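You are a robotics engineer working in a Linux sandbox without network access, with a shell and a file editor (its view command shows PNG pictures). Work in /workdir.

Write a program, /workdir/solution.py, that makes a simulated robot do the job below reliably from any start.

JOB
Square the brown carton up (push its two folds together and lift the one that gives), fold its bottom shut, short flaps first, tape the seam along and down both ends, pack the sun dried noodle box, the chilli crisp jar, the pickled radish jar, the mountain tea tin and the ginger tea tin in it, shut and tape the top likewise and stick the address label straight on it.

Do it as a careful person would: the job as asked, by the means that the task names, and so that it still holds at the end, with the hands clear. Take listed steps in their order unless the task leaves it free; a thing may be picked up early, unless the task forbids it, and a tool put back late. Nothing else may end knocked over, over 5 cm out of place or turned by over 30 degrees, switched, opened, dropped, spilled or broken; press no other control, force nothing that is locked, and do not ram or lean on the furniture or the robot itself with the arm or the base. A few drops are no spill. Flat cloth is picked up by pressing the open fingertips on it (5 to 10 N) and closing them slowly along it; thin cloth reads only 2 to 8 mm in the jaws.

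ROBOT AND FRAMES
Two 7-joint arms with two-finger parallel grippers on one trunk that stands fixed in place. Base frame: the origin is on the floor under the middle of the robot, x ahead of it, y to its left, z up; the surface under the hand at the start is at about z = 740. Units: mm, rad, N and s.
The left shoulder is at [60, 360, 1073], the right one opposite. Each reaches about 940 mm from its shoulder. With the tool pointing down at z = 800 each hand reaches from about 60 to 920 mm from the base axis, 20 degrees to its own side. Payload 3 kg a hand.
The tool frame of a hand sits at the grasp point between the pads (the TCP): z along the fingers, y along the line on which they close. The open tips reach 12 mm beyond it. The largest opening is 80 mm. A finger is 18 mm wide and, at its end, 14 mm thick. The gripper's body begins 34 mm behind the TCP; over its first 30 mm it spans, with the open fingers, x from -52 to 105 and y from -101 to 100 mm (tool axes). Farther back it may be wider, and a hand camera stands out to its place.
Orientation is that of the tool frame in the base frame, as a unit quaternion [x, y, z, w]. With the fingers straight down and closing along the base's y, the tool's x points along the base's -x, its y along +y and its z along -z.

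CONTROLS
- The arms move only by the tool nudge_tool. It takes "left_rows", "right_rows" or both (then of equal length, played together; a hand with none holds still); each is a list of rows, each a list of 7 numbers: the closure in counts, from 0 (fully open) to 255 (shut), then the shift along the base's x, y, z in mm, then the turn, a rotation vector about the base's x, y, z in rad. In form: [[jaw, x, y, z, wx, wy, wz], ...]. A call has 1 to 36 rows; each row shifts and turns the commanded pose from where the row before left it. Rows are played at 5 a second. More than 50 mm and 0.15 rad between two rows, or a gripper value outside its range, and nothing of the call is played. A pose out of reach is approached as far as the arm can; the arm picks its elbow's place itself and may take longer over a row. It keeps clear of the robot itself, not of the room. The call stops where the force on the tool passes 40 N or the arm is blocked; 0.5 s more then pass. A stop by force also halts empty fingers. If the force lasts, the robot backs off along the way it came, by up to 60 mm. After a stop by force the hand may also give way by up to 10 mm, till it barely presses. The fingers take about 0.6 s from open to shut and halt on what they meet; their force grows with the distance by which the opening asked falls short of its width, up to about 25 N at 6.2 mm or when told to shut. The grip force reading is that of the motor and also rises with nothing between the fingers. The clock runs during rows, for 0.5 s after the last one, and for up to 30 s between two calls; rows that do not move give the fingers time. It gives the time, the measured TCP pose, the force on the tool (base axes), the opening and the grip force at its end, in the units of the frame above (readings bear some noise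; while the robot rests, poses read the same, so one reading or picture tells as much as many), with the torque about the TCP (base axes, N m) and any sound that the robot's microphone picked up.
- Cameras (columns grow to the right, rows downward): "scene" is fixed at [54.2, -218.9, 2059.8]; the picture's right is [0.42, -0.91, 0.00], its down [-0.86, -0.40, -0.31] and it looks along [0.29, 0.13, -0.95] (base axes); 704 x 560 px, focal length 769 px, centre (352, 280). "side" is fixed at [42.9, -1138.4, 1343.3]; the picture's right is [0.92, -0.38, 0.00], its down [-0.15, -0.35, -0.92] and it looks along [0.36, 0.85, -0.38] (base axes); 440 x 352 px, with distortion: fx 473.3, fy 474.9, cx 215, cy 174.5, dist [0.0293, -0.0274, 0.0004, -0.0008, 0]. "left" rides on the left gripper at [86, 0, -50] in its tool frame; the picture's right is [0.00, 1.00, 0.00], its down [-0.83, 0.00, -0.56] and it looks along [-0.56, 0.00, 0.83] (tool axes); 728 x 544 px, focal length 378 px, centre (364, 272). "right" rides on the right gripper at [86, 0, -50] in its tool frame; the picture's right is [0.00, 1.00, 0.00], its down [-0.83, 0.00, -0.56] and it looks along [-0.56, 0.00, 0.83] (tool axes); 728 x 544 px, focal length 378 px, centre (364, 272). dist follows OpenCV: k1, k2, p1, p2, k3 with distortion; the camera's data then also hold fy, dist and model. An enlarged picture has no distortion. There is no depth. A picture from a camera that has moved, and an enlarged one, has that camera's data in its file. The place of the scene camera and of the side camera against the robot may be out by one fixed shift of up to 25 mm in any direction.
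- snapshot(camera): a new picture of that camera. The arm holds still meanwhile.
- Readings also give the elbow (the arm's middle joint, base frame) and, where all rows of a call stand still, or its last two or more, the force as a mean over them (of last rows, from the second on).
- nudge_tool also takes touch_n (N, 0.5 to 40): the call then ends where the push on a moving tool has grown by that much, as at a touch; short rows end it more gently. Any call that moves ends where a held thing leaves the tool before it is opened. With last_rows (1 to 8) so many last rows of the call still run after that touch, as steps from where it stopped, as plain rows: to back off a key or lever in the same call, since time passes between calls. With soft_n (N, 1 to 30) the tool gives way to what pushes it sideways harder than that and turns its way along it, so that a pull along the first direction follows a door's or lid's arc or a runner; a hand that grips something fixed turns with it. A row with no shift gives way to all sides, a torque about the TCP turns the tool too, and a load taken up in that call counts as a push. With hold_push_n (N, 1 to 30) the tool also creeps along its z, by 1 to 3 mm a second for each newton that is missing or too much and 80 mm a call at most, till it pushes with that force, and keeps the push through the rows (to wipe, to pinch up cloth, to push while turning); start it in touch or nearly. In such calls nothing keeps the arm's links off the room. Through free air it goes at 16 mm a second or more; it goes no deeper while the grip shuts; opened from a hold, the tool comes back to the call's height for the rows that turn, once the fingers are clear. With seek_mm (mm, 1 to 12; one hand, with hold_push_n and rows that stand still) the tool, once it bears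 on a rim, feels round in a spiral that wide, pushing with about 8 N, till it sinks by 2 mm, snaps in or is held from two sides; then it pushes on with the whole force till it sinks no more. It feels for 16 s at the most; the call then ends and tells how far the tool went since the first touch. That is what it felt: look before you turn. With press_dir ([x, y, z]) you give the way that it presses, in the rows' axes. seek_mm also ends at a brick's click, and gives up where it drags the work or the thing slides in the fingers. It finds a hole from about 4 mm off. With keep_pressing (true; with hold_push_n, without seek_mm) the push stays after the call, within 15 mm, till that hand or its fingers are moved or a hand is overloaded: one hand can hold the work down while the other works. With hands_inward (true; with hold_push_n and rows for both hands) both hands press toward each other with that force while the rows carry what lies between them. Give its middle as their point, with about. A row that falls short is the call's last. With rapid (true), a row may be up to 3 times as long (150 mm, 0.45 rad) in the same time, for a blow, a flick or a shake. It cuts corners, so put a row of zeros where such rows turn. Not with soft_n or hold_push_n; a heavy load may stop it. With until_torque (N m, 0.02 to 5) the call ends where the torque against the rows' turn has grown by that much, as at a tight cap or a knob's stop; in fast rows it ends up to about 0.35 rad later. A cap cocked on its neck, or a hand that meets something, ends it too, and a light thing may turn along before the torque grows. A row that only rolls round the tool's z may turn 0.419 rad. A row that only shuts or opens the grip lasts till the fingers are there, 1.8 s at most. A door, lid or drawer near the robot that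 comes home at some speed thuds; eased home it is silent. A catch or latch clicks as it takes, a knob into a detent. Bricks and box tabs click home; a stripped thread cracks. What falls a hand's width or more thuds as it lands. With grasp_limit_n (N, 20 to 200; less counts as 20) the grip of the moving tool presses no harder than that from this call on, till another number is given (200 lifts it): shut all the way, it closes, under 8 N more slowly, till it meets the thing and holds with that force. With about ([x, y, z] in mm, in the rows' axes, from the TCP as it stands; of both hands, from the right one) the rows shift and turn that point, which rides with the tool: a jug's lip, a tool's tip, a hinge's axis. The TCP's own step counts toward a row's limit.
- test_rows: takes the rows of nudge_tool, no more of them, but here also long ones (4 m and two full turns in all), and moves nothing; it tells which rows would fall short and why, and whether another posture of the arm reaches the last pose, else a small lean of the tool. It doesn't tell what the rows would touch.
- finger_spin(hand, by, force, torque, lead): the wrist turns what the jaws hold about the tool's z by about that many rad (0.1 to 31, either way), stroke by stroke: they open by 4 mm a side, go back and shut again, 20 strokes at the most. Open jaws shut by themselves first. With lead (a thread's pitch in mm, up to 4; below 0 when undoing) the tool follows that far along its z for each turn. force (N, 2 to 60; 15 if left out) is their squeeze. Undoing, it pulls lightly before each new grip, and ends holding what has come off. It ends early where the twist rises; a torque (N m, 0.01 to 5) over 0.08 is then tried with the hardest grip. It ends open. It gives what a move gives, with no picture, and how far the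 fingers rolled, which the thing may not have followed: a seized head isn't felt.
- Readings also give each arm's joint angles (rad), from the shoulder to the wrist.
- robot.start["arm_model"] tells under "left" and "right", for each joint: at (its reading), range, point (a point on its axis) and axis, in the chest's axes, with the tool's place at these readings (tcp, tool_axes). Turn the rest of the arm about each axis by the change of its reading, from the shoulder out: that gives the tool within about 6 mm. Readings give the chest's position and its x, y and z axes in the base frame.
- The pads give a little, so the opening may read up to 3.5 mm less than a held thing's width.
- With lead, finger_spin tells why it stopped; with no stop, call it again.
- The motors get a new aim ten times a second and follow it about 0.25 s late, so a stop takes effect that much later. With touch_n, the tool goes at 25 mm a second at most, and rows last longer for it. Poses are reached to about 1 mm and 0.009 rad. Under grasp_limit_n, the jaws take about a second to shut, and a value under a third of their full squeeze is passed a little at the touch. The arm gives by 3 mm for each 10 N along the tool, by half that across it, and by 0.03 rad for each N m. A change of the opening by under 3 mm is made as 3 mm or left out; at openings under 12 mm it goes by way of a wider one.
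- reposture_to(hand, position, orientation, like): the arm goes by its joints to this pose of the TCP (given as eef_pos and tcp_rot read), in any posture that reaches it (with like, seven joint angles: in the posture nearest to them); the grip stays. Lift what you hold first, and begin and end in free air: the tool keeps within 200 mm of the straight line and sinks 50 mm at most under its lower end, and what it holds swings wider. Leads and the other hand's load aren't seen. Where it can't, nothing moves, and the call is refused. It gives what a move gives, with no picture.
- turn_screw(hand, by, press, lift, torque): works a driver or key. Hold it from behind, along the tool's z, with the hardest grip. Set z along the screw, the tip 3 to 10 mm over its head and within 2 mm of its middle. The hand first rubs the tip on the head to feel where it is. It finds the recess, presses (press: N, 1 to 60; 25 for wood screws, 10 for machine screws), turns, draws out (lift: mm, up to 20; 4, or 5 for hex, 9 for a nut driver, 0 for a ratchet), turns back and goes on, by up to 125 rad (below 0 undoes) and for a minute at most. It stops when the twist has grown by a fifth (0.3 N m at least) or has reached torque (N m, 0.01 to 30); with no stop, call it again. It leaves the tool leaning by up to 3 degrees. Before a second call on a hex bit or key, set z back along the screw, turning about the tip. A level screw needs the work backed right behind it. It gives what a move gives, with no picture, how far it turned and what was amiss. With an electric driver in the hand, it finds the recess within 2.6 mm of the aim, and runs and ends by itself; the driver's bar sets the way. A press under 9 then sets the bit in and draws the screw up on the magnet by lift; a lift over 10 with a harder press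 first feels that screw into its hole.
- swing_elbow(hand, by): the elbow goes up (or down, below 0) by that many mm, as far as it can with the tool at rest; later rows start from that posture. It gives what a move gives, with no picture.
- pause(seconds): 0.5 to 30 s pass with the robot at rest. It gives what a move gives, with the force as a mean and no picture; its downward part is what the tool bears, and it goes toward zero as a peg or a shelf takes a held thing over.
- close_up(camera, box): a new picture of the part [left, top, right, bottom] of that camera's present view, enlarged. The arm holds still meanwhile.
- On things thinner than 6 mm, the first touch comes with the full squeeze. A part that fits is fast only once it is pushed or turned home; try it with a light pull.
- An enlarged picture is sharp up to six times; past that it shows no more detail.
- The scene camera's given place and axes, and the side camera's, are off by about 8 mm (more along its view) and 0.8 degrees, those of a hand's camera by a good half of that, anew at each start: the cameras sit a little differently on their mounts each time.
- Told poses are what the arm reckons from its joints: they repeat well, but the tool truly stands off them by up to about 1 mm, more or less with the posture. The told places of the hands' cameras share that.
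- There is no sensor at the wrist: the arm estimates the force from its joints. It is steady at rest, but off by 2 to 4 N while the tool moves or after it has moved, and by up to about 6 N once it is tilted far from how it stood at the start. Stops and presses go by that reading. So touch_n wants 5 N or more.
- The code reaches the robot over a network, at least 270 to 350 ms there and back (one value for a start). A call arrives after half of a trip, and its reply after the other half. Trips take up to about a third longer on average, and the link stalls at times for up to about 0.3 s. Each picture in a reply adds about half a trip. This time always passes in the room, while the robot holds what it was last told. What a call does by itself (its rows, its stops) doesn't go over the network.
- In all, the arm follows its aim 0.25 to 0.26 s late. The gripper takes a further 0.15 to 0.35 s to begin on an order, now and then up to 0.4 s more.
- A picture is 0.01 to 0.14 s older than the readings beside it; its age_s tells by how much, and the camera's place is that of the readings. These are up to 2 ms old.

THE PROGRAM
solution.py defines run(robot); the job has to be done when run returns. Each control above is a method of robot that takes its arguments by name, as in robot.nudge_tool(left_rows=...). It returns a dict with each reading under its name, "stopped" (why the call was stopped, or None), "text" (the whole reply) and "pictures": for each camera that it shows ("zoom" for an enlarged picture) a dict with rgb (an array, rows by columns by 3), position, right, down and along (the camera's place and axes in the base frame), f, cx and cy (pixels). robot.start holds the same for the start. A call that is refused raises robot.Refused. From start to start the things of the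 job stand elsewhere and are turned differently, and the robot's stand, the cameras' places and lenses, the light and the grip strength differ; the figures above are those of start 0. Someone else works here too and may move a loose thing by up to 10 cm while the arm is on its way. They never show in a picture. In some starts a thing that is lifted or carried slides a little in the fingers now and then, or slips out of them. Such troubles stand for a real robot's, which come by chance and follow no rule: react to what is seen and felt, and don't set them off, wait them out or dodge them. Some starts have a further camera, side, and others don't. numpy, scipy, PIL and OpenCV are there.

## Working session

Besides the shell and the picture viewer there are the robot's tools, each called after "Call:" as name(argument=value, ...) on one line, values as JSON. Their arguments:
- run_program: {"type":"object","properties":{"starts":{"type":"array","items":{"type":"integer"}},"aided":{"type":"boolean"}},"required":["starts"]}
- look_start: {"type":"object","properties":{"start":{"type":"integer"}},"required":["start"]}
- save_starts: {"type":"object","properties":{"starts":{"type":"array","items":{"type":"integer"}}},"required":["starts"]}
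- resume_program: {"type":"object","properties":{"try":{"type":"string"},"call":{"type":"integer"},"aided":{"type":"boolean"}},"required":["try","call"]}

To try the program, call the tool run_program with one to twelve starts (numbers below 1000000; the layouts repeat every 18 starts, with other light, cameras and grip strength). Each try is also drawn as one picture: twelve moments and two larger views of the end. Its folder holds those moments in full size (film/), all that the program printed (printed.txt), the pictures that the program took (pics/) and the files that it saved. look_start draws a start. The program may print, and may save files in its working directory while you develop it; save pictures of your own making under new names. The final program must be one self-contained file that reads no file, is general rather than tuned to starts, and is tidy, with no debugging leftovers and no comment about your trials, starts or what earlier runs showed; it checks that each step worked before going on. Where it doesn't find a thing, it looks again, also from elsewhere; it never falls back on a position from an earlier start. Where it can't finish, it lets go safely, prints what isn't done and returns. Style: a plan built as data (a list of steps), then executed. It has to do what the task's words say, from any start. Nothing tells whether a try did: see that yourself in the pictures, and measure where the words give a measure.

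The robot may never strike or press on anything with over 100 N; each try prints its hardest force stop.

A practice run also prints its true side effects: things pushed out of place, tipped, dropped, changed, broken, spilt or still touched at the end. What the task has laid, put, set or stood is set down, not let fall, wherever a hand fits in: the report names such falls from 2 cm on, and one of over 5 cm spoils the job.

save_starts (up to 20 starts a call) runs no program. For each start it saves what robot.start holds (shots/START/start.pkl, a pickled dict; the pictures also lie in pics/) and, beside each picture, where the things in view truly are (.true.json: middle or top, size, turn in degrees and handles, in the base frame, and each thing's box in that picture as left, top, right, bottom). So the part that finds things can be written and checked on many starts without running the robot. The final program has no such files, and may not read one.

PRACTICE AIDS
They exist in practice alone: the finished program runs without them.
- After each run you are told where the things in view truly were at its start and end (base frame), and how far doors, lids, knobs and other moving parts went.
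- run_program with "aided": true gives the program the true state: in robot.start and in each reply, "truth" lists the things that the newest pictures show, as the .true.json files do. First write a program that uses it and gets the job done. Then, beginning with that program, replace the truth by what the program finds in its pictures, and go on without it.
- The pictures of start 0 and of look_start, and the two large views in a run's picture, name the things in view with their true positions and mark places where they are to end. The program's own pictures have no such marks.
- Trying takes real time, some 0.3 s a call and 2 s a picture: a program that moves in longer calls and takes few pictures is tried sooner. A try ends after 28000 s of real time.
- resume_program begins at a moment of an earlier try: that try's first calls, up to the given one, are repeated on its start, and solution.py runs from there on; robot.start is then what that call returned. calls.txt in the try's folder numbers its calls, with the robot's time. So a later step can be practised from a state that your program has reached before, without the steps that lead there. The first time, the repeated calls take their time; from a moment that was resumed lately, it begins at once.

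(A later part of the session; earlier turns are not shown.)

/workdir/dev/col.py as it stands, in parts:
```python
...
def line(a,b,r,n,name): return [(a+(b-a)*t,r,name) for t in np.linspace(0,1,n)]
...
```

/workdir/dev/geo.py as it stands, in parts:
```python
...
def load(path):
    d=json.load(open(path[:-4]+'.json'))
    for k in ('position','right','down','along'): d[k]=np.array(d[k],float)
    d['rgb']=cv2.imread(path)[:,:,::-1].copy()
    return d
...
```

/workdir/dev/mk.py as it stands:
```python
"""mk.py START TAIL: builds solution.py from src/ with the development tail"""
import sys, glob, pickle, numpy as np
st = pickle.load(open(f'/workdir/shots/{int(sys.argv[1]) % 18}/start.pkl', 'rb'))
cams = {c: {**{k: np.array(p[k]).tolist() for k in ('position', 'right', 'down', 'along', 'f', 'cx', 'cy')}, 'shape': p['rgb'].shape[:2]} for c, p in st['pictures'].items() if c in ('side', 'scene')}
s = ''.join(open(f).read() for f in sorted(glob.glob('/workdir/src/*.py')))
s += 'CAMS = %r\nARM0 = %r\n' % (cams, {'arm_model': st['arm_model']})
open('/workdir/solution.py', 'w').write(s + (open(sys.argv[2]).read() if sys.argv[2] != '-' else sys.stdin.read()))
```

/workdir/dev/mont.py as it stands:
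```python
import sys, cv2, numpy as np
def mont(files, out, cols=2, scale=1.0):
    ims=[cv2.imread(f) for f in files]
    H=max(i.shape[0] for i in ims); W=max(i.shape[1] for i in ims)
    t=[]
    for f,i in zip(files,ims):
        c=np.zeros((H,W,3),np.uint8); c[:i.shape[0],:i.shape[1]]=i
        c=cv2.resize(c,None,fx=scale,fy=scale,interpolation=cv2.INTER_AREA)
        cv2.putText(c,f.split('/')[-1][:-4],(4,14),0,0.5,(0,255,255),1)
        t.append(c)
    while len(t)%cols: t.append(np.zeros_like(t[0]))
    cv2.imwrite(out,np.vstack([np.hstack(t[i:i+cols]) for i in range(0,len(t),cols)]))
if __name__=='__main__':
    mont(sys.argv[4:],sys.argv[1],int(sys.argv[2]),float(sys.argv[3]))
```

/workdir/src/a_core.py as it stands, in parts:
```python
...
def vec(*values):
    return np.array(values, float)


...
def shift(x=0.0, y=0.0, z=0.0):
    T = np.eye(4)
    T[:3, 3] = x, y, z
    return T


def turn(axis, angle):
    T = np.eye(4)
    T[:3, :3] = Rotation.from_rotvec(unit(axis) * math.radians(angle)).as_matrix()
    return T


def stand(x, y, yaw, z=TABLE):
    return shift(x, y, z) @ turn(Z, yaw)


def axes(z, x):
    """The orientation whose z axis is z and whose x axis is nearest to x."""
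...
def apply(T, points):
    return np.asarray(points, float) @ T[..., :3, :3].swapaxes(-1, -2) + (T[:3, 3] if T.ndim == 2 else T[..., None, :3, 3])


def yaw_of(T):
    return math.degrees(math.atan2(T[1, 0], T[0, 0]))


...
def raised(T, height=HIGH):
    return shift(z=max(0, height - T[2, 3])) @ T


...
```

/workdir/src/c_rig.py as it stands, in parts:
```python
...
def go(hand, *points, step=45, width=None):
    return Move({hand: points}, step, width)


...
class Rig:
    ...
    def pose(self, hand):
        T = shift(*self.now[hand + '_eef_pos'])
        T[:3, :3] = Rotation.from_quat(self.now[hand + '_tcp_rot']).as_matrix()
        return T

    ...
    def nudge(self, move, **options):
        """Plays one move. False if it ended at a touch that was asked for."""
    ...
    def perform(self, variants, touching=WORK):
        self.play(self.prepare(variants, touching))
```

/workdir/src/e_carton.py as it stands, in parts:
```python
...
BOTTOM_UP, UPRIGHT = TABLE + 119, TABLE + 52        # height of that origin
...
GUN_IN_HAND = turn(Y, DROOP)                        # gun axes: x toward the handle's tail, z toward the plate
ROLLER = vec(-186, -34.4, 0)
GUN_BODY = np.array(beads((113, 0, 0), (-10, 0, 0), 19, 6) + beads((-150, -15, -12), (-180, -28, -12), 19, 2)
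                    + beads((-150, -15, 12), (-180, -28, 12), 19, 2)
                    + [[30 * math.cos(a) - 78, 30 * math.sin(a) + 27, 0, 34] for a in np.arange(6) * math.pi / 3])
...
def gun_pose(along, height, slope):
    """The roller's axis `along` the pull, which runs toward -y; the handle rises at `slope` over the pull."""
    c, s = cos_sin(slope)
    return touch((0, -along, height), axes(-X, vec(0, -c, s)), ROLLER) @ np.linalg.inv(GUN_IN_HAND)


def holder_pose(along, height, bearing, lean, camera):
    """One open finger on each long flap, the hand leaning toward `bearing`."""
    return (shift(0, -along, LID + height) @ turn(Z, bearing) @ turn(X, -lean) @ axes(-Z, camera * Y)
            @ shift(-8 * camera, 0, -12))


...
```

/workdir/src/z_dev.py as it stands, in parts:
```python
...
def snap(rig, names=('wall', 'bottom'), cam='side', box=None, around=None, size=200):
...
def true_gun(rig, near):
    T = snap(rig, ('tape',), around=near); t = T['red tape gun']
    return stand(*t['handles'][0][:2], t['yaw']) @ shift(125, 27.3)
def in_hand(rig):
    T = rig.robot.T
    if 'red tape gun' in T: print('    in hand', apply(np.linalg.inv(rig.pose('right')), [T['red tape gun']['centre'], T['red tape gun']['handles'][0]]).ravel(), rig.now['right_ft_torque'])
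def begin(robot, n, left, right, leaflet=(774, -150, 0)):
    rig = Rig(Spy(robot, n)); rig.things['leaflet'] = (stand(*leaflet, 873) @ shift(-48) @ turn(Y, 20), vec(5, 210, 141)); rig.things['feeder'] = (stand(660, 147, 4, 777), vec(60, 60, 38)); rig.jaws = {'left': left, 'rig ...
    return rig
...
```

Call:
run_program(starts=[11], aided=true)

```text
start 11: the program crashed; ended at 1 s after 1 calls; force stops 0; side effects: none; picture: runs/066_start11/film.png
truly, at the start (base frame, mm): brown carton middle [378.0, -52.0, 742.0], turned -90.0 degrees; sun dried noodle box middle [630.0, -45.0, 760.0], turned -90.0 degrees; brown carton inside top [336.0, -52.0, 813.0], turned -90.0 degrees; chilli crisp jar middle [311.0, 208.0, 772.0], turned -33.0 degrees; pickled radish jar middle [332.0, 110.0, 772.0], turned 99.0 degrees; mountain tea tin middle [460.0, 184.0, 774.0], turned -88.0 degrees; ginger tea tin middle [518.0, 116.0, 774.0], turned -79.0 degrees; address label middle [625.0, 143.0, 815.0], turned -86.0 degrees; carton leaflet middle [774.0, -150.0, 873.0], turned -90.0 degrees; brown carton back top flap middle [462.0, -192.0, 751.0], turned to 0.0 degrees (shut 90.0, open 0.0); red tape gun middle [500.0, -369.0, 769.0], turned 7.0 degrees; brown carton right top flap middle [458.0, -222.0, 744.0], turned to -0.0 degrees (shut 90.0, open 0.0); brown carton front top flap middle [461.0, -52.0, 742.0], turned to 0.0 degrees (shut 90.0, open 0.0); brown carton left top flap middle [457.0, -22.0, 748.0], turned to 0.0 degrees (shut 90.0, open 0.0); brown carton back wall middle [378.0, -192.0, 751.0], turned to 178.0 degrees (shut 90.0, open 0.0); brown carton right wall middle [378.0, -222.0, 744.0], turned to 2.0 degrees (shut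 90.0, open 0.0)
truly, at the end (base frame, mm): brown carton middle [378.0, -52.0, 742.0], turned -90.0 degrees; sun dried noodle box middle [630.0, -45.0, 760.0], turned -90.0 degrees; brown carton inside top [336.0, -52.0, 813.0], turned -90.0 degrees; chilli crisp jar middle [311.0, 208.0, 772.0], turned -33.0 degrees; pickled radish jar middle [332.0, 110.0, 772.0], turned 99.0 degrees; mountain tea tin middle [460.0, 184.0, 774.0], turned -88.0 degrees; ginger tea tin middle [518.0, 116.0, 774.0], turned -79.0 degrees; address label middle [625.0, 143.0, 815.0], turned -86.0 degrees; carton leaflet middle [774.0, -150.0, 873.0], turned -90.0 degrees; brown carton back top flap middle [462.0, -192.0, 751.0], turned to 0.0 degrees (shut 90.0, open 0.0); red tape gun middle [500.0, -369.0, 769.0], turned 7.0 degrees; brown carton right top flap middle [458.0, -222.0, 744.0], turned to -0.0 degrees (shut 90.0, open 0.0); brown carton front top flap middle [461.0, -52.0, 742.0], turned to 0.0 degrees (shut 90.0, open 0.0); brown carton left top flap middle [457.0, -22.0, 748.0], turned to 0.0 degrees (shut 90.0, open 0.0); brown carton back wall middle [378.0, -192.0, 751.0], turned to 178.0 degrees (shut 90.0, open 0.0); brown carton right wall middle [378.0, -222.0, 744.0], turned to 2.0 degrees (shut 90.0, open 0.0)
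truly, parts that move: brown carton back top flap turns from 90 (shut) to 0 (open) degrees: 0 at the start, 0 to 0 on the way, 0 at the end; brown carton right top flap turns from 90 (shut) to 0 (open) degrees: -0 at the start, -0 to -0 on the way, -0 at the end; brown carton front top flap turns from 90 (shut) to 0 (open) degrees: 0 at the start, 0 to 0 on the way, 0 at the end; brown carton left top flap turns from 90 (shut) to 0 (open) degrees: 0 at the start, 0 to 0 on the way, 0 at the end; brown carton back wall turns from 90 (shut) to 0 (open) degrees: 178 at the start, 178 to 178 on the way, 178 at the end; brown carton right wall turns from 90 (shut) to 0 (open) degrees: 2 at the start, 2 to 2 on the way, 2 at the end
  1 SNAP red tape gun [500.0, -369.0, 769.0] y7.0 t0
[ 529.7 -355.7  740. ] 7.0
    score 0.00 [] None
Traceback (most recent call last):
  File "solution.py", line 618, in run
    rig.perform([[go('right', raised(pose)), go('right', pose)]])
    ~~~~~~~~~~~^^^^^^^^^^^^^^^^^^^^^^^^^^^^^^^^^^^^^^^^^^^^^^^^^^
  File "solution.py", line 415, in perform
    self.play(self.prepare(variants, touching))
              ~~~~~~~~~~~~^^^^^^^^^^^^^^^^^^^^
  File "solution.py", line 399, in prepare
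    raise Trouble('the arms cannot reach their work')
<run_path>.Trouble: the arms cannot reach their work
```

```bash
cd /workdir; ls runs/066_start11/pics; python3 dev/mont.py pics/m.png 2 1.3 $(ls runs/066_start11/pics/*.png | tail -2)
```

```text
000_left.json
000_left.png
000_right.json
000_right.png
000_scene.json
000_scene.png
000_side.json
000_side.png
001_zoom.json
001_zoom.png
```

View /workdir/pics/m.png

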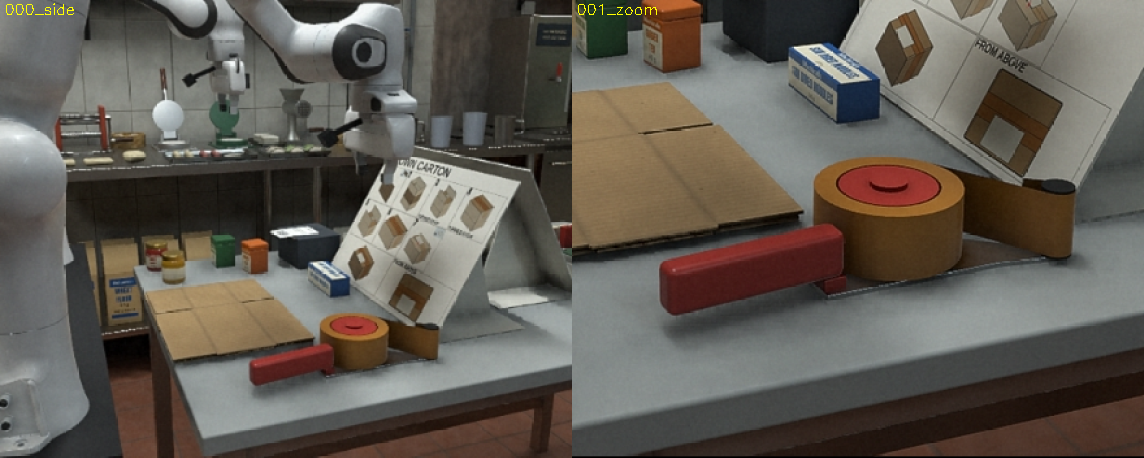

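```bash
cd /workdir; cat > /tmp/t.py <<'E'
def run(robot):
    rig = begin(robot, 0, 80, 80)
    g = true_gun(rig, vec(500, -369, 769)); print(g[:3, 3], yaw_of(g))
    cam = shift(86, 0, -50) @ axes(vec(-0.56, 0, 0.83), Y)
    p = (100, -35, 260)
    poses = [g @ shift(*p) @ turn(Z, a) @ axes(-Z, Y) @ np.linalg.inv(cam) for a in range(0, 360, 45)]
    rig.perform([[go('right', raised(pose)), go('right', pose)] for pose in poses])
    r = rig.robot.close_up(camera='right', box=[204, 152, 524, 392])
    p = r['pictures']['zoom']
    tiles = []
    for z in (3, 52):
        xs, ys = np.meshgrid(np.arange(20, 160, .2), np.arange(40, -100, -.2))
        P = apply(g, np.stack([xs, ys, xs * 0 + z], -1).reshape(-1, 3)) - p['position']
        uv = np.stack([p['cx'] + p['f'] * (P @ p['right']) / (P @ p['along']), p['cy'] + p['f'] * (P @ p['down']) / (P @ p['along'])], -1).reshape(700, 700, 2).astype(np.float32)
        o = cv2.remap(p['rgb'][..., ::-1].copy(), uv[..., 0], uv[..., 1], cv2.INTER_LINEAR)
        for k in range(0, 700, 100):
            cv2.line(o, (k, 0), (k, 700), (0, 255, 255)); cv2.line(o, (0, k), (700, k), (0, 255, 255)); cv2.putText(o, str(20 + k // 5), (k + 2, 12), 0, .4, (0, 0, 255)); cv2.putText(o, str(40 - k // 5), (2, k + 24), 0, .4, (255, 0, 0))
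        tiles.append(o)
    cv2.imwrite('gun.png', np.hstack(tiles))
E
python3 dev/mk.py 11 /tmp/t.py
```

```text
(no output)
```

Call:
run_program(starts=[11], aided=true)

```text
start 11: the program ran to its end; ended at 14 s after 9 calls; force stops 0; side effects: none; picture: runs/067_start11/film.png
truly, at the start (base frame, mm): brown carton middle [378.0, -52.0, 742.0], turned -90.0 degrees; sun dried noodle box middle [630.0, -45.0, 760.0], turned -90.0 degrees; brown carton inside top [336.0, -52.0, 813.0], turned -90.0 degrees; chilli crisp jar middle [311.0, 208.0, 772.0], turned -33.0 degrees; pickled radish jar middle [332.0, 110.0, 772.0], turned 99.0 degrees; mountain tea tin middle [460.0, 184.0, 774.0], turned -88.0 degrees; ginger tea tin middle [518.0, 116.0, 774.0], turned -79.0 degrees; address label middle [625.0, 143.0, 815.0], turned -86.0 degrees; carton leaflet middle [774.0, -150.0, 873.0], turned -90.0 degrees; brown carton back top flap middle [462.0, -192.0, 751.0], turned to 0.0 degrees (shut 90.0, open 0.0); red tape gun middle [500.0, -369.0, 769.0], turned 7.0 degrees; brown carton right top flap middle [458.0, -222.0, 744.0], turned to -0.0 degrees (shut 90.0, open 0.0); brown carton front top flap middle [461.0, -52.0, 742.0], turned to 0.0 degrees (shut 90.0, open 0.0); brown carton left top flap middle [457.0, -22.0, 748.0], turned to 0.0 degrees (shut 90.0, open 0.0); brown carton back wall middle [378.0, -192.0, 751.0], turned to 178.0 degrees (shut 90.0, open 0.0); brown carton right wall middle [378.0, -222.0, 744.0], turned to 2.0 degrees (shut 90.0, open 0.0)
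truly, at the end (base frame, mm): brown carton middle [378.0, -52.0, 742.0], turned -90.0 degrees; sun dried noodle box middle [630.0, -45.0, 760.0], turned -90.0 degrees; brown carton inside top [336.0, -52.0, 813.0], turned -90.0 degrees; chilli crisp jar middle [311.0, 208.0, 772.0], turned -33.0 degrees; pickled radish jar middle [332.0, 110.0, 772.0], turned 99.0 degrees; mountain tea tin middle [460.0, 184.0, 774.0], turned -88.0 degrees; ginger tea tin middle [518.0, 116.0, 774.0], turned -79.0 degrees; address label middle [625.0, 143.0, 815.0], turned -86.0 degrees; red tape gun middle [500.0, -369.0, 769.0], turned 7.0 degrees; brown carton right top flap middle [458.0, -222.0, 744.0], turned to -0.0 degrees (shut 90.0, open 0.0); brown carton back top flap middle [462.0, -192.0, 751.0], turned to 0.0 degrees (shut 90.0, open 0.0); carton leaflet middle [774.0, -150.0, 873.0], turned -90.0 degrees; brown carton right wall middle [378.0, -222.0, 744.0], turned to 2.0 degrees (shut 90.0, open 0.0); brown carton back wall middle [378.0, -192.0, 751.0], turned to 178.0 degrees (shut 90.0, open 0.0); brown carton right bottom flap middle [298.0, -222.0, 744.0], turned to -0.0 degrees (shut 90.0, open 0.0); brown carton front top flap middle [461.0, -52.0, 742.0], turned to 0.0 degrees (shut 90.0, open 0.0)
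truly, parts that move: brown carton back top flap turns from 90 (shut) to 0 (open) degrees: 0 at the start, 0 to 0 on the way, 0 at the end; brown carton right top flap turns from 90 (shut) to 0 (open) degrees: -0 at the start, -0 to -0 on the way, -0 at the end; brown carton front top flap turns from 90 (shut) to 0 (open) degrees: 0 at the start, 0 to 0 on the way, 0 at the end; brown carton left top flap turns from 90 (shut) to 0 (open) degrees: 0 at the start, 0 to 0 on the way, 0 at the end; brown carton back wall turns from 90 (shut) to 0 (open) degrees: 178 at the start, 178 to 178 on the way, 178 at the end; brown carton right wall turns from 90 (shut) to 0 (open) degrees: 2 at the start, 2 to 2 on the way, 2 at the end; brown carton right bottom flap turns from 90 (shut) to 0 (open) degrees: -0 at the start, -0 to -0 on the way, -0 at the end
  1 SNAP red tape gun [500.0, -369.0, 769.0] y7.0 t0
[ 529.7 -355.7  740. ] 7.0
    score 0.53 [3] {'right': array([-0.3, -0.2,  0.4,  2.4, -0.6,  0.6, -2. ])}
  2 r [ 657 -179 1091] F[ 0 -2 -1] w80
  3 l [ 330  480 1120] F[4 1 0] w80 [-0.1 -0.9 -0.2  2.7 -0.2  1.3 -0.2]
  4 r [ 651 -262 1096] F[ 0 -1 -1] w80 [ 0.1  0.1  0.1  2.  -0.2  1.  -0.6]
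  5 r [ 625 -323 1098] F[-1 -2  1] w80 [-0.1 -0.1  0.3  2.2 -0.5  0.7 -1.4]
  6 r [ 599 -351 1090] F[-2 -1  2] w80 [-0.3 -0.2  0.4  2.4 -0.6  0.6 -2. ]
  7 r [ 600 -351 1090] F[-1 -1  2] w80
  8 r [ 600 -351  911] F[-1 -1  1] w80
```

View /workdir/runs/067_start11/gun.png

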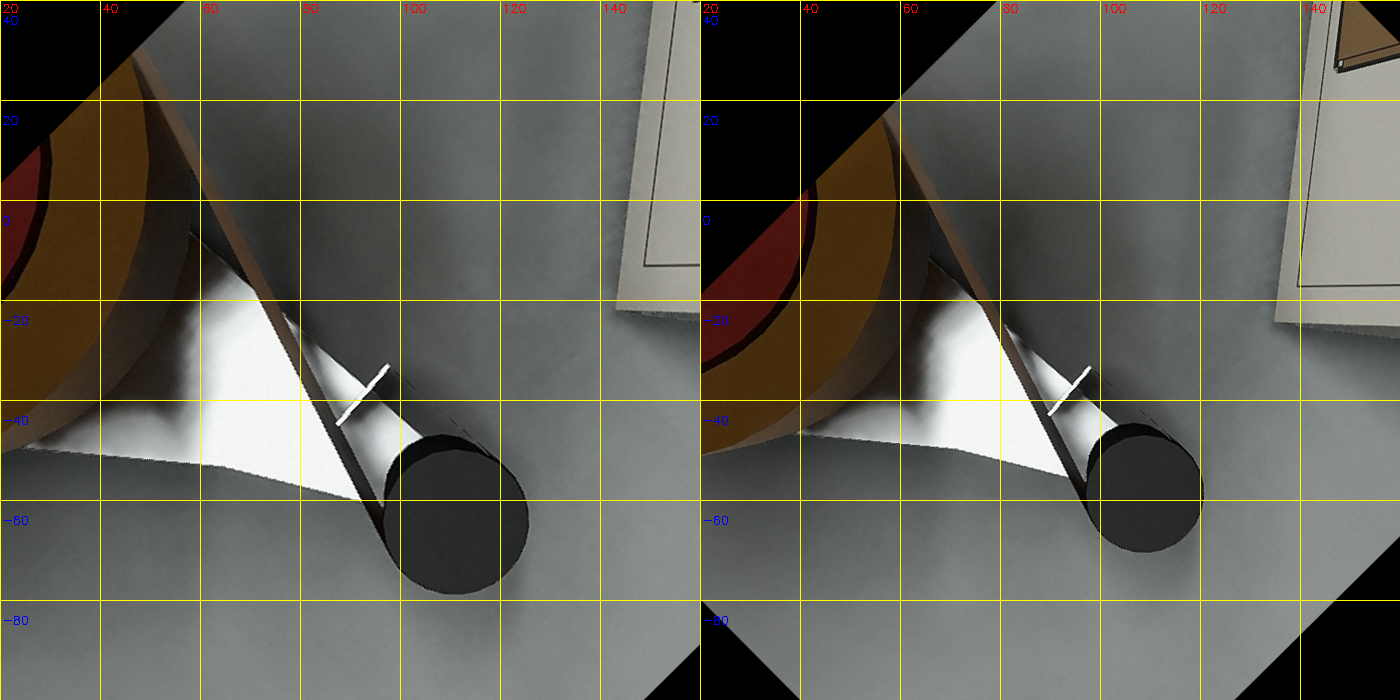

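```bash
cd /workdir; cat >> src/z_dev.py <<'E'
def true_roller(rig, F):
    rig.robot.close_up(camera='side', box=[100, 20, 360, 230]); T = rig.robot.T
    c, h = apply(np.linalg.inv(F), [T['red tape gun']['centre'], T['red tape gun']['handles'][0]])[:, 1:]
    a = math.atan2(*(c - h)[::-1]) - math.atan2(17.3, 93); u = vec(math.cos(a), math.sin(a))
    cart = apply(np.linalg.inv(F), T['brown carton']['centre'])[1] if 'brown carton' in T else np.nan
    return 'true roller', (h + 233 * u - 34.4 * vec(-u[1], u[0])) * [-1, 1], 'slope %.0f' % -math.degrees(a), 'carton %.0f' % cart
E
cat > /tmp/t.py <<'E'
def run(robot):
    rig = begin(robot, 190, 50, 0); rig.load['right'] = GUN_BODY; rig.robot.loud = False
    rig.aim['right'] = stand(437, -142, -13, BOTTOM_UP) @ gun_pose(80, 60, 70)
    F = stand(436, -142, -13, BOTTOM_UP)
    def G(*p, step=4): rig.nudge(go('right', *[F @ gun_pose(*q) for q in p], step=step))
    def L(*p, step=20): rig.nudge(go('left', *[(F @ q[0], q[1]) if isinstance(q, tuple) else F @ q for q in p], step=step))
    def hold(h): return holder_pose(-70, h, 0, 0, 1)
    def rest(tag=''):
        r = rig.robot.pause(seconds=0.6); P = np.linalg.inv(F) @ rig.pose('right') @ GUN_IN_HAND
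        print(tag, F[:3, :3].T @ vec(*r['right_force']), np.round(F[:3, 0] @ vec(*r['right_ft_torque']), 2), apply(P, ROLLER), r['right_grip_width'], *true_roller(rig, F))
    L((hold(50), 64), step=30); L(hold(5), hold(-5), step=5); rest('held')
    for p in ((100, 60, 70), (108, 61, 70), (124, 61, 65), (124, 55, 30), (122, 36, 30), (114, 36, 30), (111, 34, 30), (111, 20, 30), (110, 0, 30), (110, -20, 30)):
        G(p, step=4); rest(str(p))
    for p in ((111, -20, 40), (111, -20, 46), (111, -20, 52), (111, -20, 58)):
        G(p, step=4); t = rig.now['text']; rest(str(p))
        if 'heard' in t: break
    G((140, -20, 50), (160, 130, 65), step=10)
    snap(rig, ('tape', 'bottom'), around=F[:3, 3], size=200); in_hand(rig); print(rig.robot.T['brown carton'])
E
python3 dev/mk.py 11 /tmp/t.py
```

```text
(no output)
```

Call:
resume_program(try="063_start11", call=190, aided=true)

```text
start 11: the program ran to its end; ended at 435 s after 48 calls; force stops 0; side effects: gp carton back bottom is still touched; gp carton front bottom is still touched; gp gun is still touched; picture: runs/068_start11/film.png
truly, at the start (base frame, mm): brown carton middle [378.0, -52.0, 742.0], turned -90.0 degrees; sun dried noodle box middle [630.0, -45.0, 760.0], turned -90.0 degrees; brown carton inside top [336.0, -52.0, 813.0], turned -90.0 degrees; chilli crisp jar middle [311.0, 208.0, 772.0], turned -33.0 degrees; pickled radish jar middle [332.0, 110.0, 772.0], turned 99.0 degrees; mountain tea tin middle [460.0, 184.0, 774.0], turned -88.0 degrees; ginger tea tin middle [518.0, 116.0, 774.0], turned -79.0 degrees; address label middle [625.0, 143.0, 815.0], turned -86.0 degrees; carton leaflet middle [774.0, -150.0, 873.0], turned -90.0 degrees; brown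 carton back top flap middle [462.0, -192.0, 751.0], turned to 0.0 degrees (shut 90.0, open 0.0); red tape gun middle [500.0, -369.0, 769.0], turned 7.0 degrees; brown carton right top flap middle [458.0, -222.0, 744.0], turned to -0.0 degrees (shut 90.0, open 0.0); brown carton front top flap middle [461.0, -52.0, 742.0], turned to 0.0 degrees (shut 90.0, open 0.0); brown carton left top flap middle [457.0, -22.0, 748.0], turned to 0.0 degrees (shut 90.0, open 0.0); brown carton back wall middle [378.0, -192.0, 751.0], turned to 178.0 degrees (shut 90.0, open 0.0); brown carton right wall middle [378.0, -222.0, 744.0], turned to 2.0 degrees (shut 90.0, open 0.0)
truly, at the end (base frame, mm): brown carton middle [367.0, -124.0, 859.0], turned -103.0 degrees; sun dried noodle box middle [630.0, -45.0, 760.0], turned -90.0 degrees; brown carton inside top [437.0, -141.0, 901.0], turned -103.0 degrees; chilli crisp jar middle [311.0, 208.0, 772.0], turned -33.0 degrees; pickled radish jar middle [371.0, 225.0, 772.0], turned 99.0 degrees; mountain tea tin middle [442.0, 225.0, 774.0], turned -90.0 degrees; ginger tea tin middle [505.0, 225.0, 774.0], turned -90.0 degrees; address label middle [625.0, 143.0, 815.0], turned -86.0 degrees; brown carton left bottom flap middle [453.0, -76.0, 903.0], turned to 89.9 degrees (shut 90.0, open 0.0); brown carton back bottom flap middle [473.0, -148.0, 907.0], turned to 90.3 degrees (shut 90.0, open 0.0); brown carton front bottom flap middle [402.0, -132.0, 907.0], turned to 90.3 degrees (shut 90.0, open 0.0); brown carton left wall middle [461.0, -41.0, 859.0], turned to 90.3 degrees (shut 90.0, open 0.0); red tape gun middle [395.0, -308.0, 1136.0], turned 79.0 degrees; brown carton back wall middle [507.0, -156.0, 859.0], turned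 to 89.7 degrees (shut 90.0, open 0.0); brown carton right bottom flap middle [422.0, -204.0, 903.0], turned to 89.9 degrees (shut 90.0, open 0.0); brown carton left top flap middle [461.0, -41.0, 779.0], turned to -0.0 degrees (shut 90.0, open 0.0)
truly, parts that move: brown carton back top flap turns from 90 (shut) to 0 (open) degrees: 0 at the start, 0 to 0 on the way, 0 at the end; brown carton right top flap turns from 90 (shut) to 0 (open) degrees: -0 at the start, -0 to -0 on the way, -0 at the end; brown carton front top flap turns from 90 (shut) to 0 (open) degrees: 0 at the start, 0 to 0.7 on the way, 0.7 at the end; brown carton left top flap turns from 90 (shut) to 0 (open) degrees: 0 at the start, 0 to 0 on the way, -0 at the end; brown carton back wall turns from 90 (shut) to 0 (open) degrees: 178 at the start, 89.7 to 178 on the way, 89.7 at the end; brown carton right wall turns from 90 (shut) to 0 (open) degrees: 2 at the start, 2 to 90.3 on the way, 90.3 at the end; brown carton front bottom flap turns from 90 (shut) to 0 (open) degrees: 90.3 at the start, 90.3 to 90.3 on the way, 90.3 at the end; brown carton left bottom flap turns from 90 (shut) to 0 (open) degrees: 90 at the start, 89.9 to 90 on the way, 89.9 at the end
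held [0.8 3.7 9.3] 0.62 [  1.4 -75.9  64.5] 22.0 true roller [73.6 62.7] slope 68 carton 0
195 r [ 407 -269 1109] F[ 4  5 10] w22 heard: rip
(100, 60, 70) [ 2.6  5.6 10.1] 0.82 [  0.  -93.5  64.4] 22.0 true roller [91.1 63.3] slope 68 carton 0
(108, 61, 70) [ 1.1  3.2 -2. ] 0.11 [  -0.5 -108.3   60.7] 22.0 true roller [107.3  59.2] slope 70 carton 0
(124, 61, 65) [ 1.8  2.9 -3.5] 0.09 [  -1.7 -124.4   60.5] 22.0 true roller [124.1  58.9] slope 65 carton 0
(124, 55, 30) [ 1.1  2.7 -2.3] -0.12 [   0.1 -122.7   55.5] 22.0 true roller [121.3  52.7] slope 30 carton 0
(122, 36, 30) [ 1.8  3.5 -2.7] -0.16 [  -0.2 -120.7   36.2] 22.0 true roller [119.7  34.5] slope 30 carton 0
210 r [ 378 -395 1018] F[ 2 -3  0] w22 heard: rip
(114, 36, 30) [ 2.  -1.8 -0.6] -0.66 [   0.2 -117.1   34. ] 22.4 true roller [119.5  28.1] slope 33 carton 0
(111, 34, 30) [ 1.9 -2.8  0.3] -0.64 [  -0.1 -114.2   32.2] 22.8 true roller [118.6  24.5] slope 34 carton 0
(111, 20, 30) [-0.3 -0.6 -0.3] -0.56 [  -0.1 -113.5   18.4] 22.8 true roller [117.8  11.4] slope 33 carton 0
219 r [ 379 -390  982] F[ 1 -2  0] w23 heard: rip
(110, 0, 30) [ 1.  -1.9 -0.5] -0.61 [  -0.9 -112.2   -1.8] 23.2 true roller [118.2 -11.1] slope 34 carton 0
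(110, -20, 30) [ 2.2 -1.2 -1.7] -0.54 [  -0.5 -112.1  -21.1] 23.2 true roller [119.7 -31.8] slope 35 carton 0
(111, -20, 40) [ 2.6 -0.4 -3.3] -0.36 [  -0.6 -111.1  -20.5] 23.2 true roller [119.  -28.6] slope 44 carton 0
(111, -20, 46) [ 1.2 -5.7  0.6] -0.39 [  -0.1 -114.6  -19.4] 23.2 true roller [124.8 -27.7] slope 51 carton 0
(111, -20, 52) [  2.2 -13.   10.3] -0.55 [  -0.4 -117.3  -17.5] 23.6 true roller [132.  -25.6] slope 58 carton 2
(111, -20, 58) [  1.3 -17.8  18.2] -0.51 [  -1.  -118.3  -15.2] 25.1 true roller [146.8 -24.5] slope 68 carton 4
237 r [ 389 -343 1173] F[ 3  2 -3] w22 heard: snap
238 SNAP back b 90; front b 90; left b 90; right b 90; red tape gun [395.0, -308.0, 1136.0] y79.0 t91
    in hand [-45.6  16.5  18.   42.6   0.8 -13.3] [0.09, 0.04, -0.06]
{'name': 'brown carton', 'centre': [367.0, -124.0, 859.0], 'size': [200.0, 96.0, 4.0], 'yaw': -103.0, 'tilt': 90, 'foot_top_z': [811.0, 907.0]}
```

```bash
cd /workdir; python3 dev/mont.py pics/m.png 4 1 $(ls runs/068_start11/pics/*.png | tail -12)
```

```text
(no output)
```

View /workdir/pics/m.png

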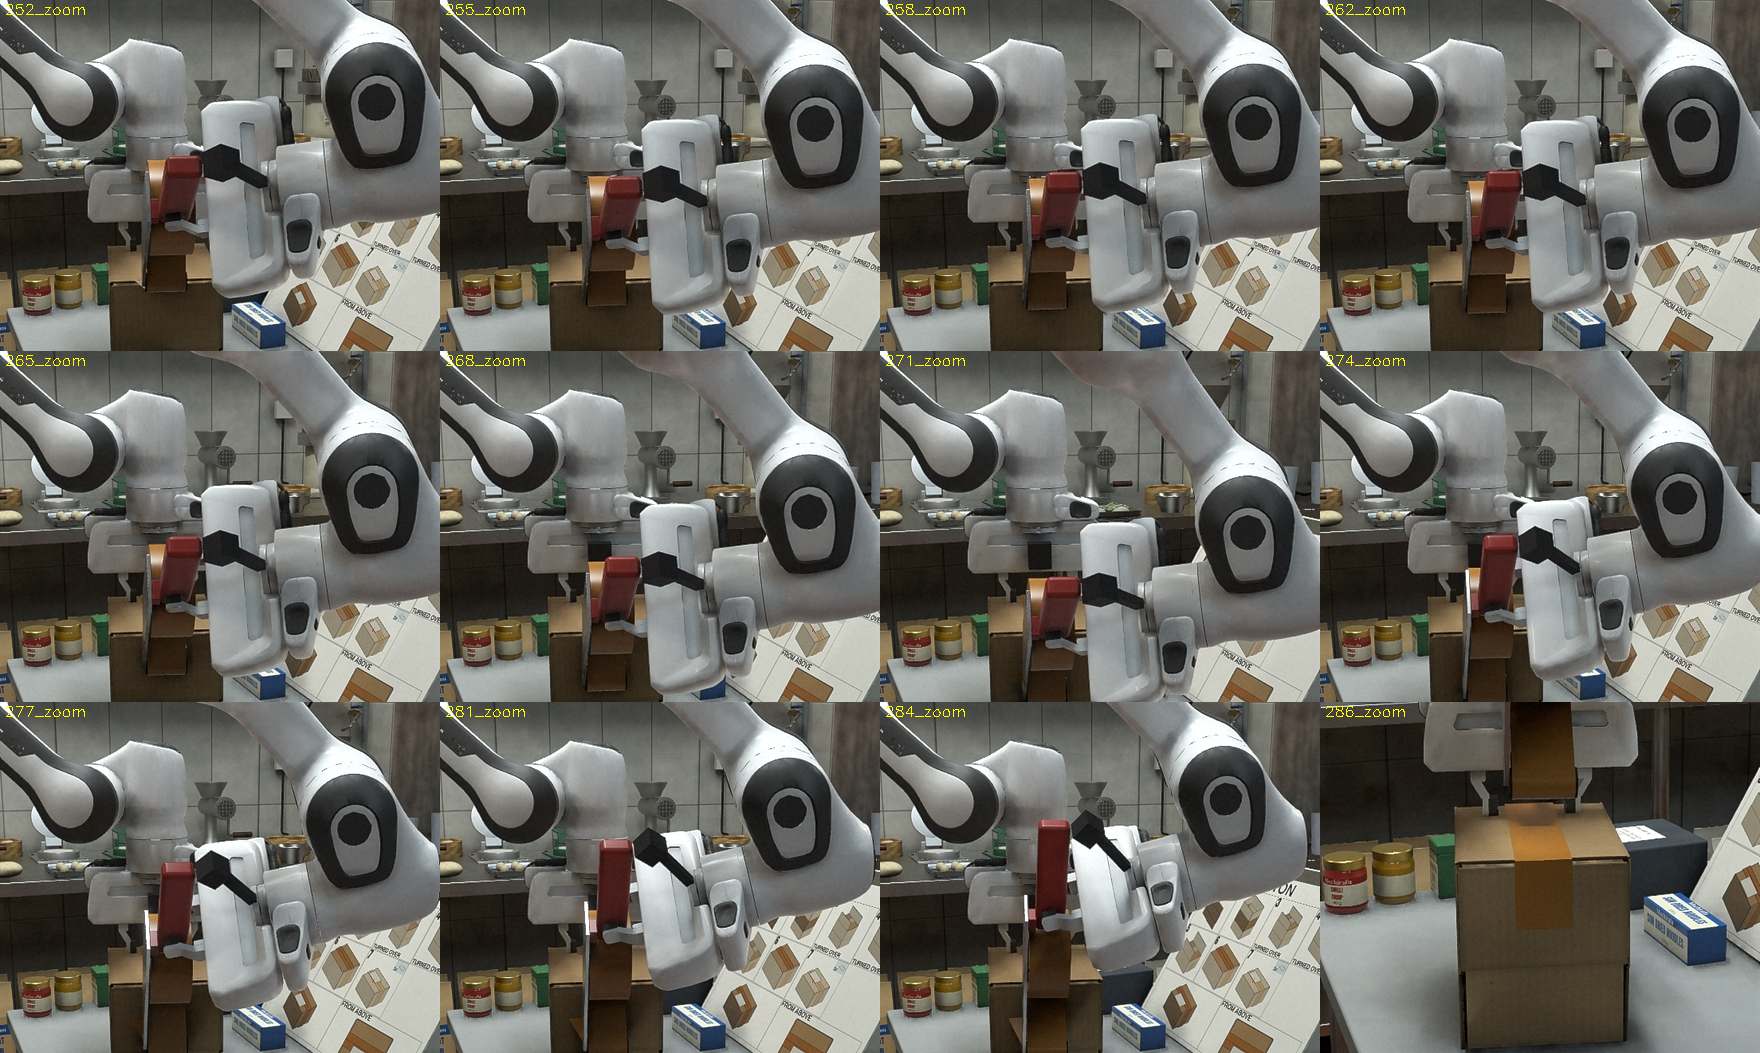

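```bash
cd /workdir; grep -l "snap" runs/*/printed.txt; grep -B3 "heard: snap" runs/0[2-6]*/printed.txt | cut -c1-220 | head -40; grep -n "" runs/068_start11/calls.txt | sed -n '215,230p'
```

```text
runs/050_start11/printed.txt
runs/054_start11/printed.txt
runs/058_start11/printed.txt
runs/065_start11/printed.txt
runs/068_start11/printed.txt
runs/065_start11/printed.txt-(109, 0, 40) [ 1.3  3.1 -2.2] 0.01 [   0.2 -113.7   -4.7] 23.2 [1.4 1.5 8.9]
runs/065_start11/printed.txt-(109, 0, 48) [ 2.2  3.6 -1.8] -0.05 [  -0.1 -113.2   -3.5] 22.4 [0.5 1.7 9.8]
runs/065_start11/printed.txt-(109, 0, 56) [ 1.9  3.2 -2.9] 0.08 [   0.7 -113.6   -4.2] 22.0 [1.1 1.6 8.8]
runs/065_start11/printed.txt:219 r [ 401 -300 1040] F[ 2 -2  0] w22 heard: snap
--
runs/068_start11/printed.txt-(111, -20, 46) [ 1.2 -5.7  0.6] -0.39 [  -0.1 -114.6  -19.4] 23.2 true roller [124.8 -27.7] slope 51 carton 0
runs/068_start11/printed.txt-(111, -20, 52) [  2.2 -13.   10.3] -0.55 [  -0.4 -117.3  -17.5] 23.6 true roller [132.  -25.6] slope 58 carton 2
runs/068_start11/printed.txt-(111, -20, 58) [  1.3 -17.8  18.2] -0.51 [  -1.  -118.3  -15.2] 25.1 true roller [146.8 -24.5] slope 68 carton 4
runs/068_start11/printed.txt:237 r [ 389 -343 1173] F[ 3  2 -3] w22 heard: snap
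215:215 400.4 s close_up
216:216 402.2 s nudge_tool
217:217 403.7 s pause
218:218 404.0 s close_up
219:219 406.2 s nudge_tool
220:220 407.7 s pause
221:221 408.1 s close_up
222:222 410.1 s nudge_tool
223:223 411.6 s pause
224:224 411.9 s close_up
225:225 414.8 s nudge_tool
226:226 416.2 s pause
227:227 416.6 s close_up
228:228 418.6 s nudge_tool
229:229 420.0 s pause
230:230 420.4 s close_up
```

```bash
cd /workdir; cat > /tmp/t.py <<'E'
def run(robot):
    rig = begin(robot, 220, 64, 0); rig.load['right'] = GUN_BODY; rig.robot.loud = False
    F = stand(436, -142, -13, BOTTOM_UP)
    rig.aim['right'] = F @ gun_pose(110, 0, 30)
    def G(*p, step=4): rig.nudge(go('right', *[F @ gun_pose(*q) for q in p], step=step))
    def rest(tag=''):
        r = rig.robot.pause(seconds=0.6); P = np.linalg.inv(F) @ rig.pose('right') @ GUN_IN_HAND
        print(tag, F[:3, :3].T @ vec(*r['right_force']), np.round(F[:3, 0] @ vec(*r['right_ft_torque']), 2), apply(P, ROLLER), r['right_grip_width'], *true_roller(rig, F))
    for s in range(36, 70, 4):
        p = (112, 0, s)
        G(p, step=4); t = rig.now['text']; rest(str(p))
        if 'snap' in t: break
    G((140, 0, 45), (160, 130, 65), step=10)
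    snap(rig, ('tape', 'bottom'), around=F[:3, 3], size=200); in_hand(rig); print(rig.robot.T['brown carton'])
E
python3 dev/mk.py 11 /tmp/t.py
```

```text
(no output)
```

Call:
resume_program(try="068_start11", call=220, aided=true)

```text
start 11: the program ran to its end; ended at 428 s after 14 calls; force stops 0; side effects: gp carton back bottom is still touched; gp carton front bottom is still touched; gp gun is still touched; picture: runs/069_start11/film.png
truly, at the start (base frame, mm): brown carton middle [378.0, -52.0, 742.0], turned -90.0 degrees; sun dried noodle box middle [630.0, -45.0, 760.0], turned -90.0 degrees; brown carton inside top [336.0, -52.0, 813.0], turned -90.0 degrees; chilli crisp jar middle [311.0, 208.0, 772.0], turned -33.0 degrees; pickled radish jar middle [332.0, 110.0, 772.0], turned 99.0 degrees; mountain tea tin middle [460.0, 184.0, 774.0], turned -88.0 degrees; ginger tea tin middle [518.0, 116.0, 774.0], turned -79.0 degrees; address label middle [625.0, 143.0, 815.0], turned -86.0 degrees; carton leaflet middle [774.0, -150.0, 873.0], turned -90.0 degrees; brown carton back top flap middle [462.0, -192.0, 751.0], turned to 0.0 degrees (shut 90.0, open 0.0); red tape gun middle [500.0, -369.0, 769.0], turned 7.0 degrees; brown carton right top flap middle [458.0, -222.0, 744.0], turned to -0.0 degrees (shut 90.0, open 0.0); brown carton front top flap middle [461.0, -52.0, 742.0], turned to 0.0 degrees (shut 90.0, open 0.0); brown carton left top flap middle [457.0, -22.0, 748.0], turned to 0.0 degrees (shut 90.0, open 0.0); brown carton back wall middle [378.0, -192.0, 751.0], turned to 178.0 degrees (shut 90.0, open 0.0); brown carton right wall middle [378.0, -222.0, 744.0], turned to 2.0 degrees (shut 90.0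, open 0.0)
truly, at the end (base frame, mm): brown carton middle [367.0, -126.0, 859.0], turned -103.0 degrees; sun dried noodle box middle [630.0, -45.0, 760.0], turned -90.0 degrees; brown carton inside top [437.0, -143.0, 901.0], turned -103.0 degrees; chilli crisp jar middle [311.0, 208.0, 772.0], turned -33.0 degrees; pickled radish jar middle [371.0, 225.0, 772.0], turned 99.0 degrees; mountain tea tin middle [442.0, 225.0, 774.0], turned -90.0 degrees; ginger tea tin middle [505.0, 225.0, 774.0], turned -90.0 degrees; address label middle [625.0, 143.0, 815.0], turned -86.0 degrees; brown carton left bottom flap middle [452.0, -78.0, 903.0], turned to 90.0 degrees (shut 90.0, open 0.0); brown carton left wall middle [460.0, -43.0, 859.0], turned to 90.3 degrees (shut 90.0, open 0.0); brown carton back bottom flap middle [472.0, -150.0, 907.0], turned to 90.3 degrees (shut 90.0, open 0.0); brown carton front bottom flap middle [402.0, -134.0, 907.0], turned to 90.3 degrees (shut 90.0, open 0.0); red tape gun middle [395.0, -307.0, 1136.0], turned 77.0 degrees; brown carton back wall middle [507.0, -158.0, 859.0], turned to 89.7 degrees (shut 90.0, open 0.0); brown carton right bottom flap middle [422.0, -206.0, 903.0], turned to 90.0 degrees (shut 90.0, open 0.0); brown carton left top flap middle [460.0, -43.0, 779.0], turned to -0.0 degrees (shut 90.0, open 0.0)
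truly, parts that move: brown carton back top flap turns from 90 (shut) to 0 (open) degrees: 0 at the start, 0 to 0 on the way, 0 at the end; brown carton right top flap turns from 90 (shut) to 0 (open) degrees: -0 at the start, -0 to -0 on the way, -0 at the end; brown carton front top flap turns from 90 (shut) to 0 (open) degrees: 0 at the start, 0 to 0.7 on the way, 0.7 at the end; brown carton left top flap turns from 90 (shut) to 0 (open) degrees: 0 at the start, 0 to 0 on the way, -0 at the end; brown carton back wall turns from 90 (shut) to 0 (open) degrees: 178 at the start, 89.7 to 178 on the way, 89.7 at the end; brown carton right wall turns from 90 (shut) to 0 (open) degrees: 2 at the start, 2 to 90.3 on the way, 90.3 at the end; brown carton front bottom flap turns from 90 (shut) to 0 (open) degrees: 90.3 at the start, 90.3 to 90.3 on the way, 90.3 at the end; brown carton left bottom flap turns from 90 (shut) to 0 (open) degrees: 90 at the start, 90 to 90 on the way, 90 at the end
(112, 0, 36) [ 3.4 -0.1 -2.3] -0.44 [  -1.1 -111.5   -0.5] 23.2 true roller [120.1 -10.1] slope 40 carton 0
(112, 0, 40) [ 1.2  2.3 -2.6] -0.44 [  -1.4 -111.     0.4] 23.2 true roller [120.   -9.3] slope 44 carton 0
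(112, 0, 44) [ 1.1  2.5 -2.5] -0.29 [  -0.7 -110.7    0.4] 23.2 true roller [119.5  -6.9] slope 47 carton 0
230 r [ 389 -347 1021] F[ 1  0 -4] w23 heard: snap
(112, 0, 48) [ 1.4 -0.1 -3.2] -0.37 [  -0.5 -111.2    0.4] 23.2 true roller [121.8  -8.2] slope 52 carton 0
234 SNAP back b 90; front b 90; left b 90; right b 90; red tape gun [395.0, -307.0, 1136.0] y77.0 t90
    in hand [-45.5  16.4  17.7  43.1   0.6 -12.9] [0.03, -0.17, 0.03]
{'name': 'brown carton', 'centre': [367.0, -126.0, 859.0], 'size': [200.0, 96.0, 4.0], 'yaw': -103.0, 'tilt': 90, 'foot_top_z': [811.0, 907.0]}
```

```bash
cd /workdir; python3 dev/mont.py pics/m.png 2 1.5 $(ls runs/069_start11/pics/*.png | tail -2)
```

```text
(no output)
```

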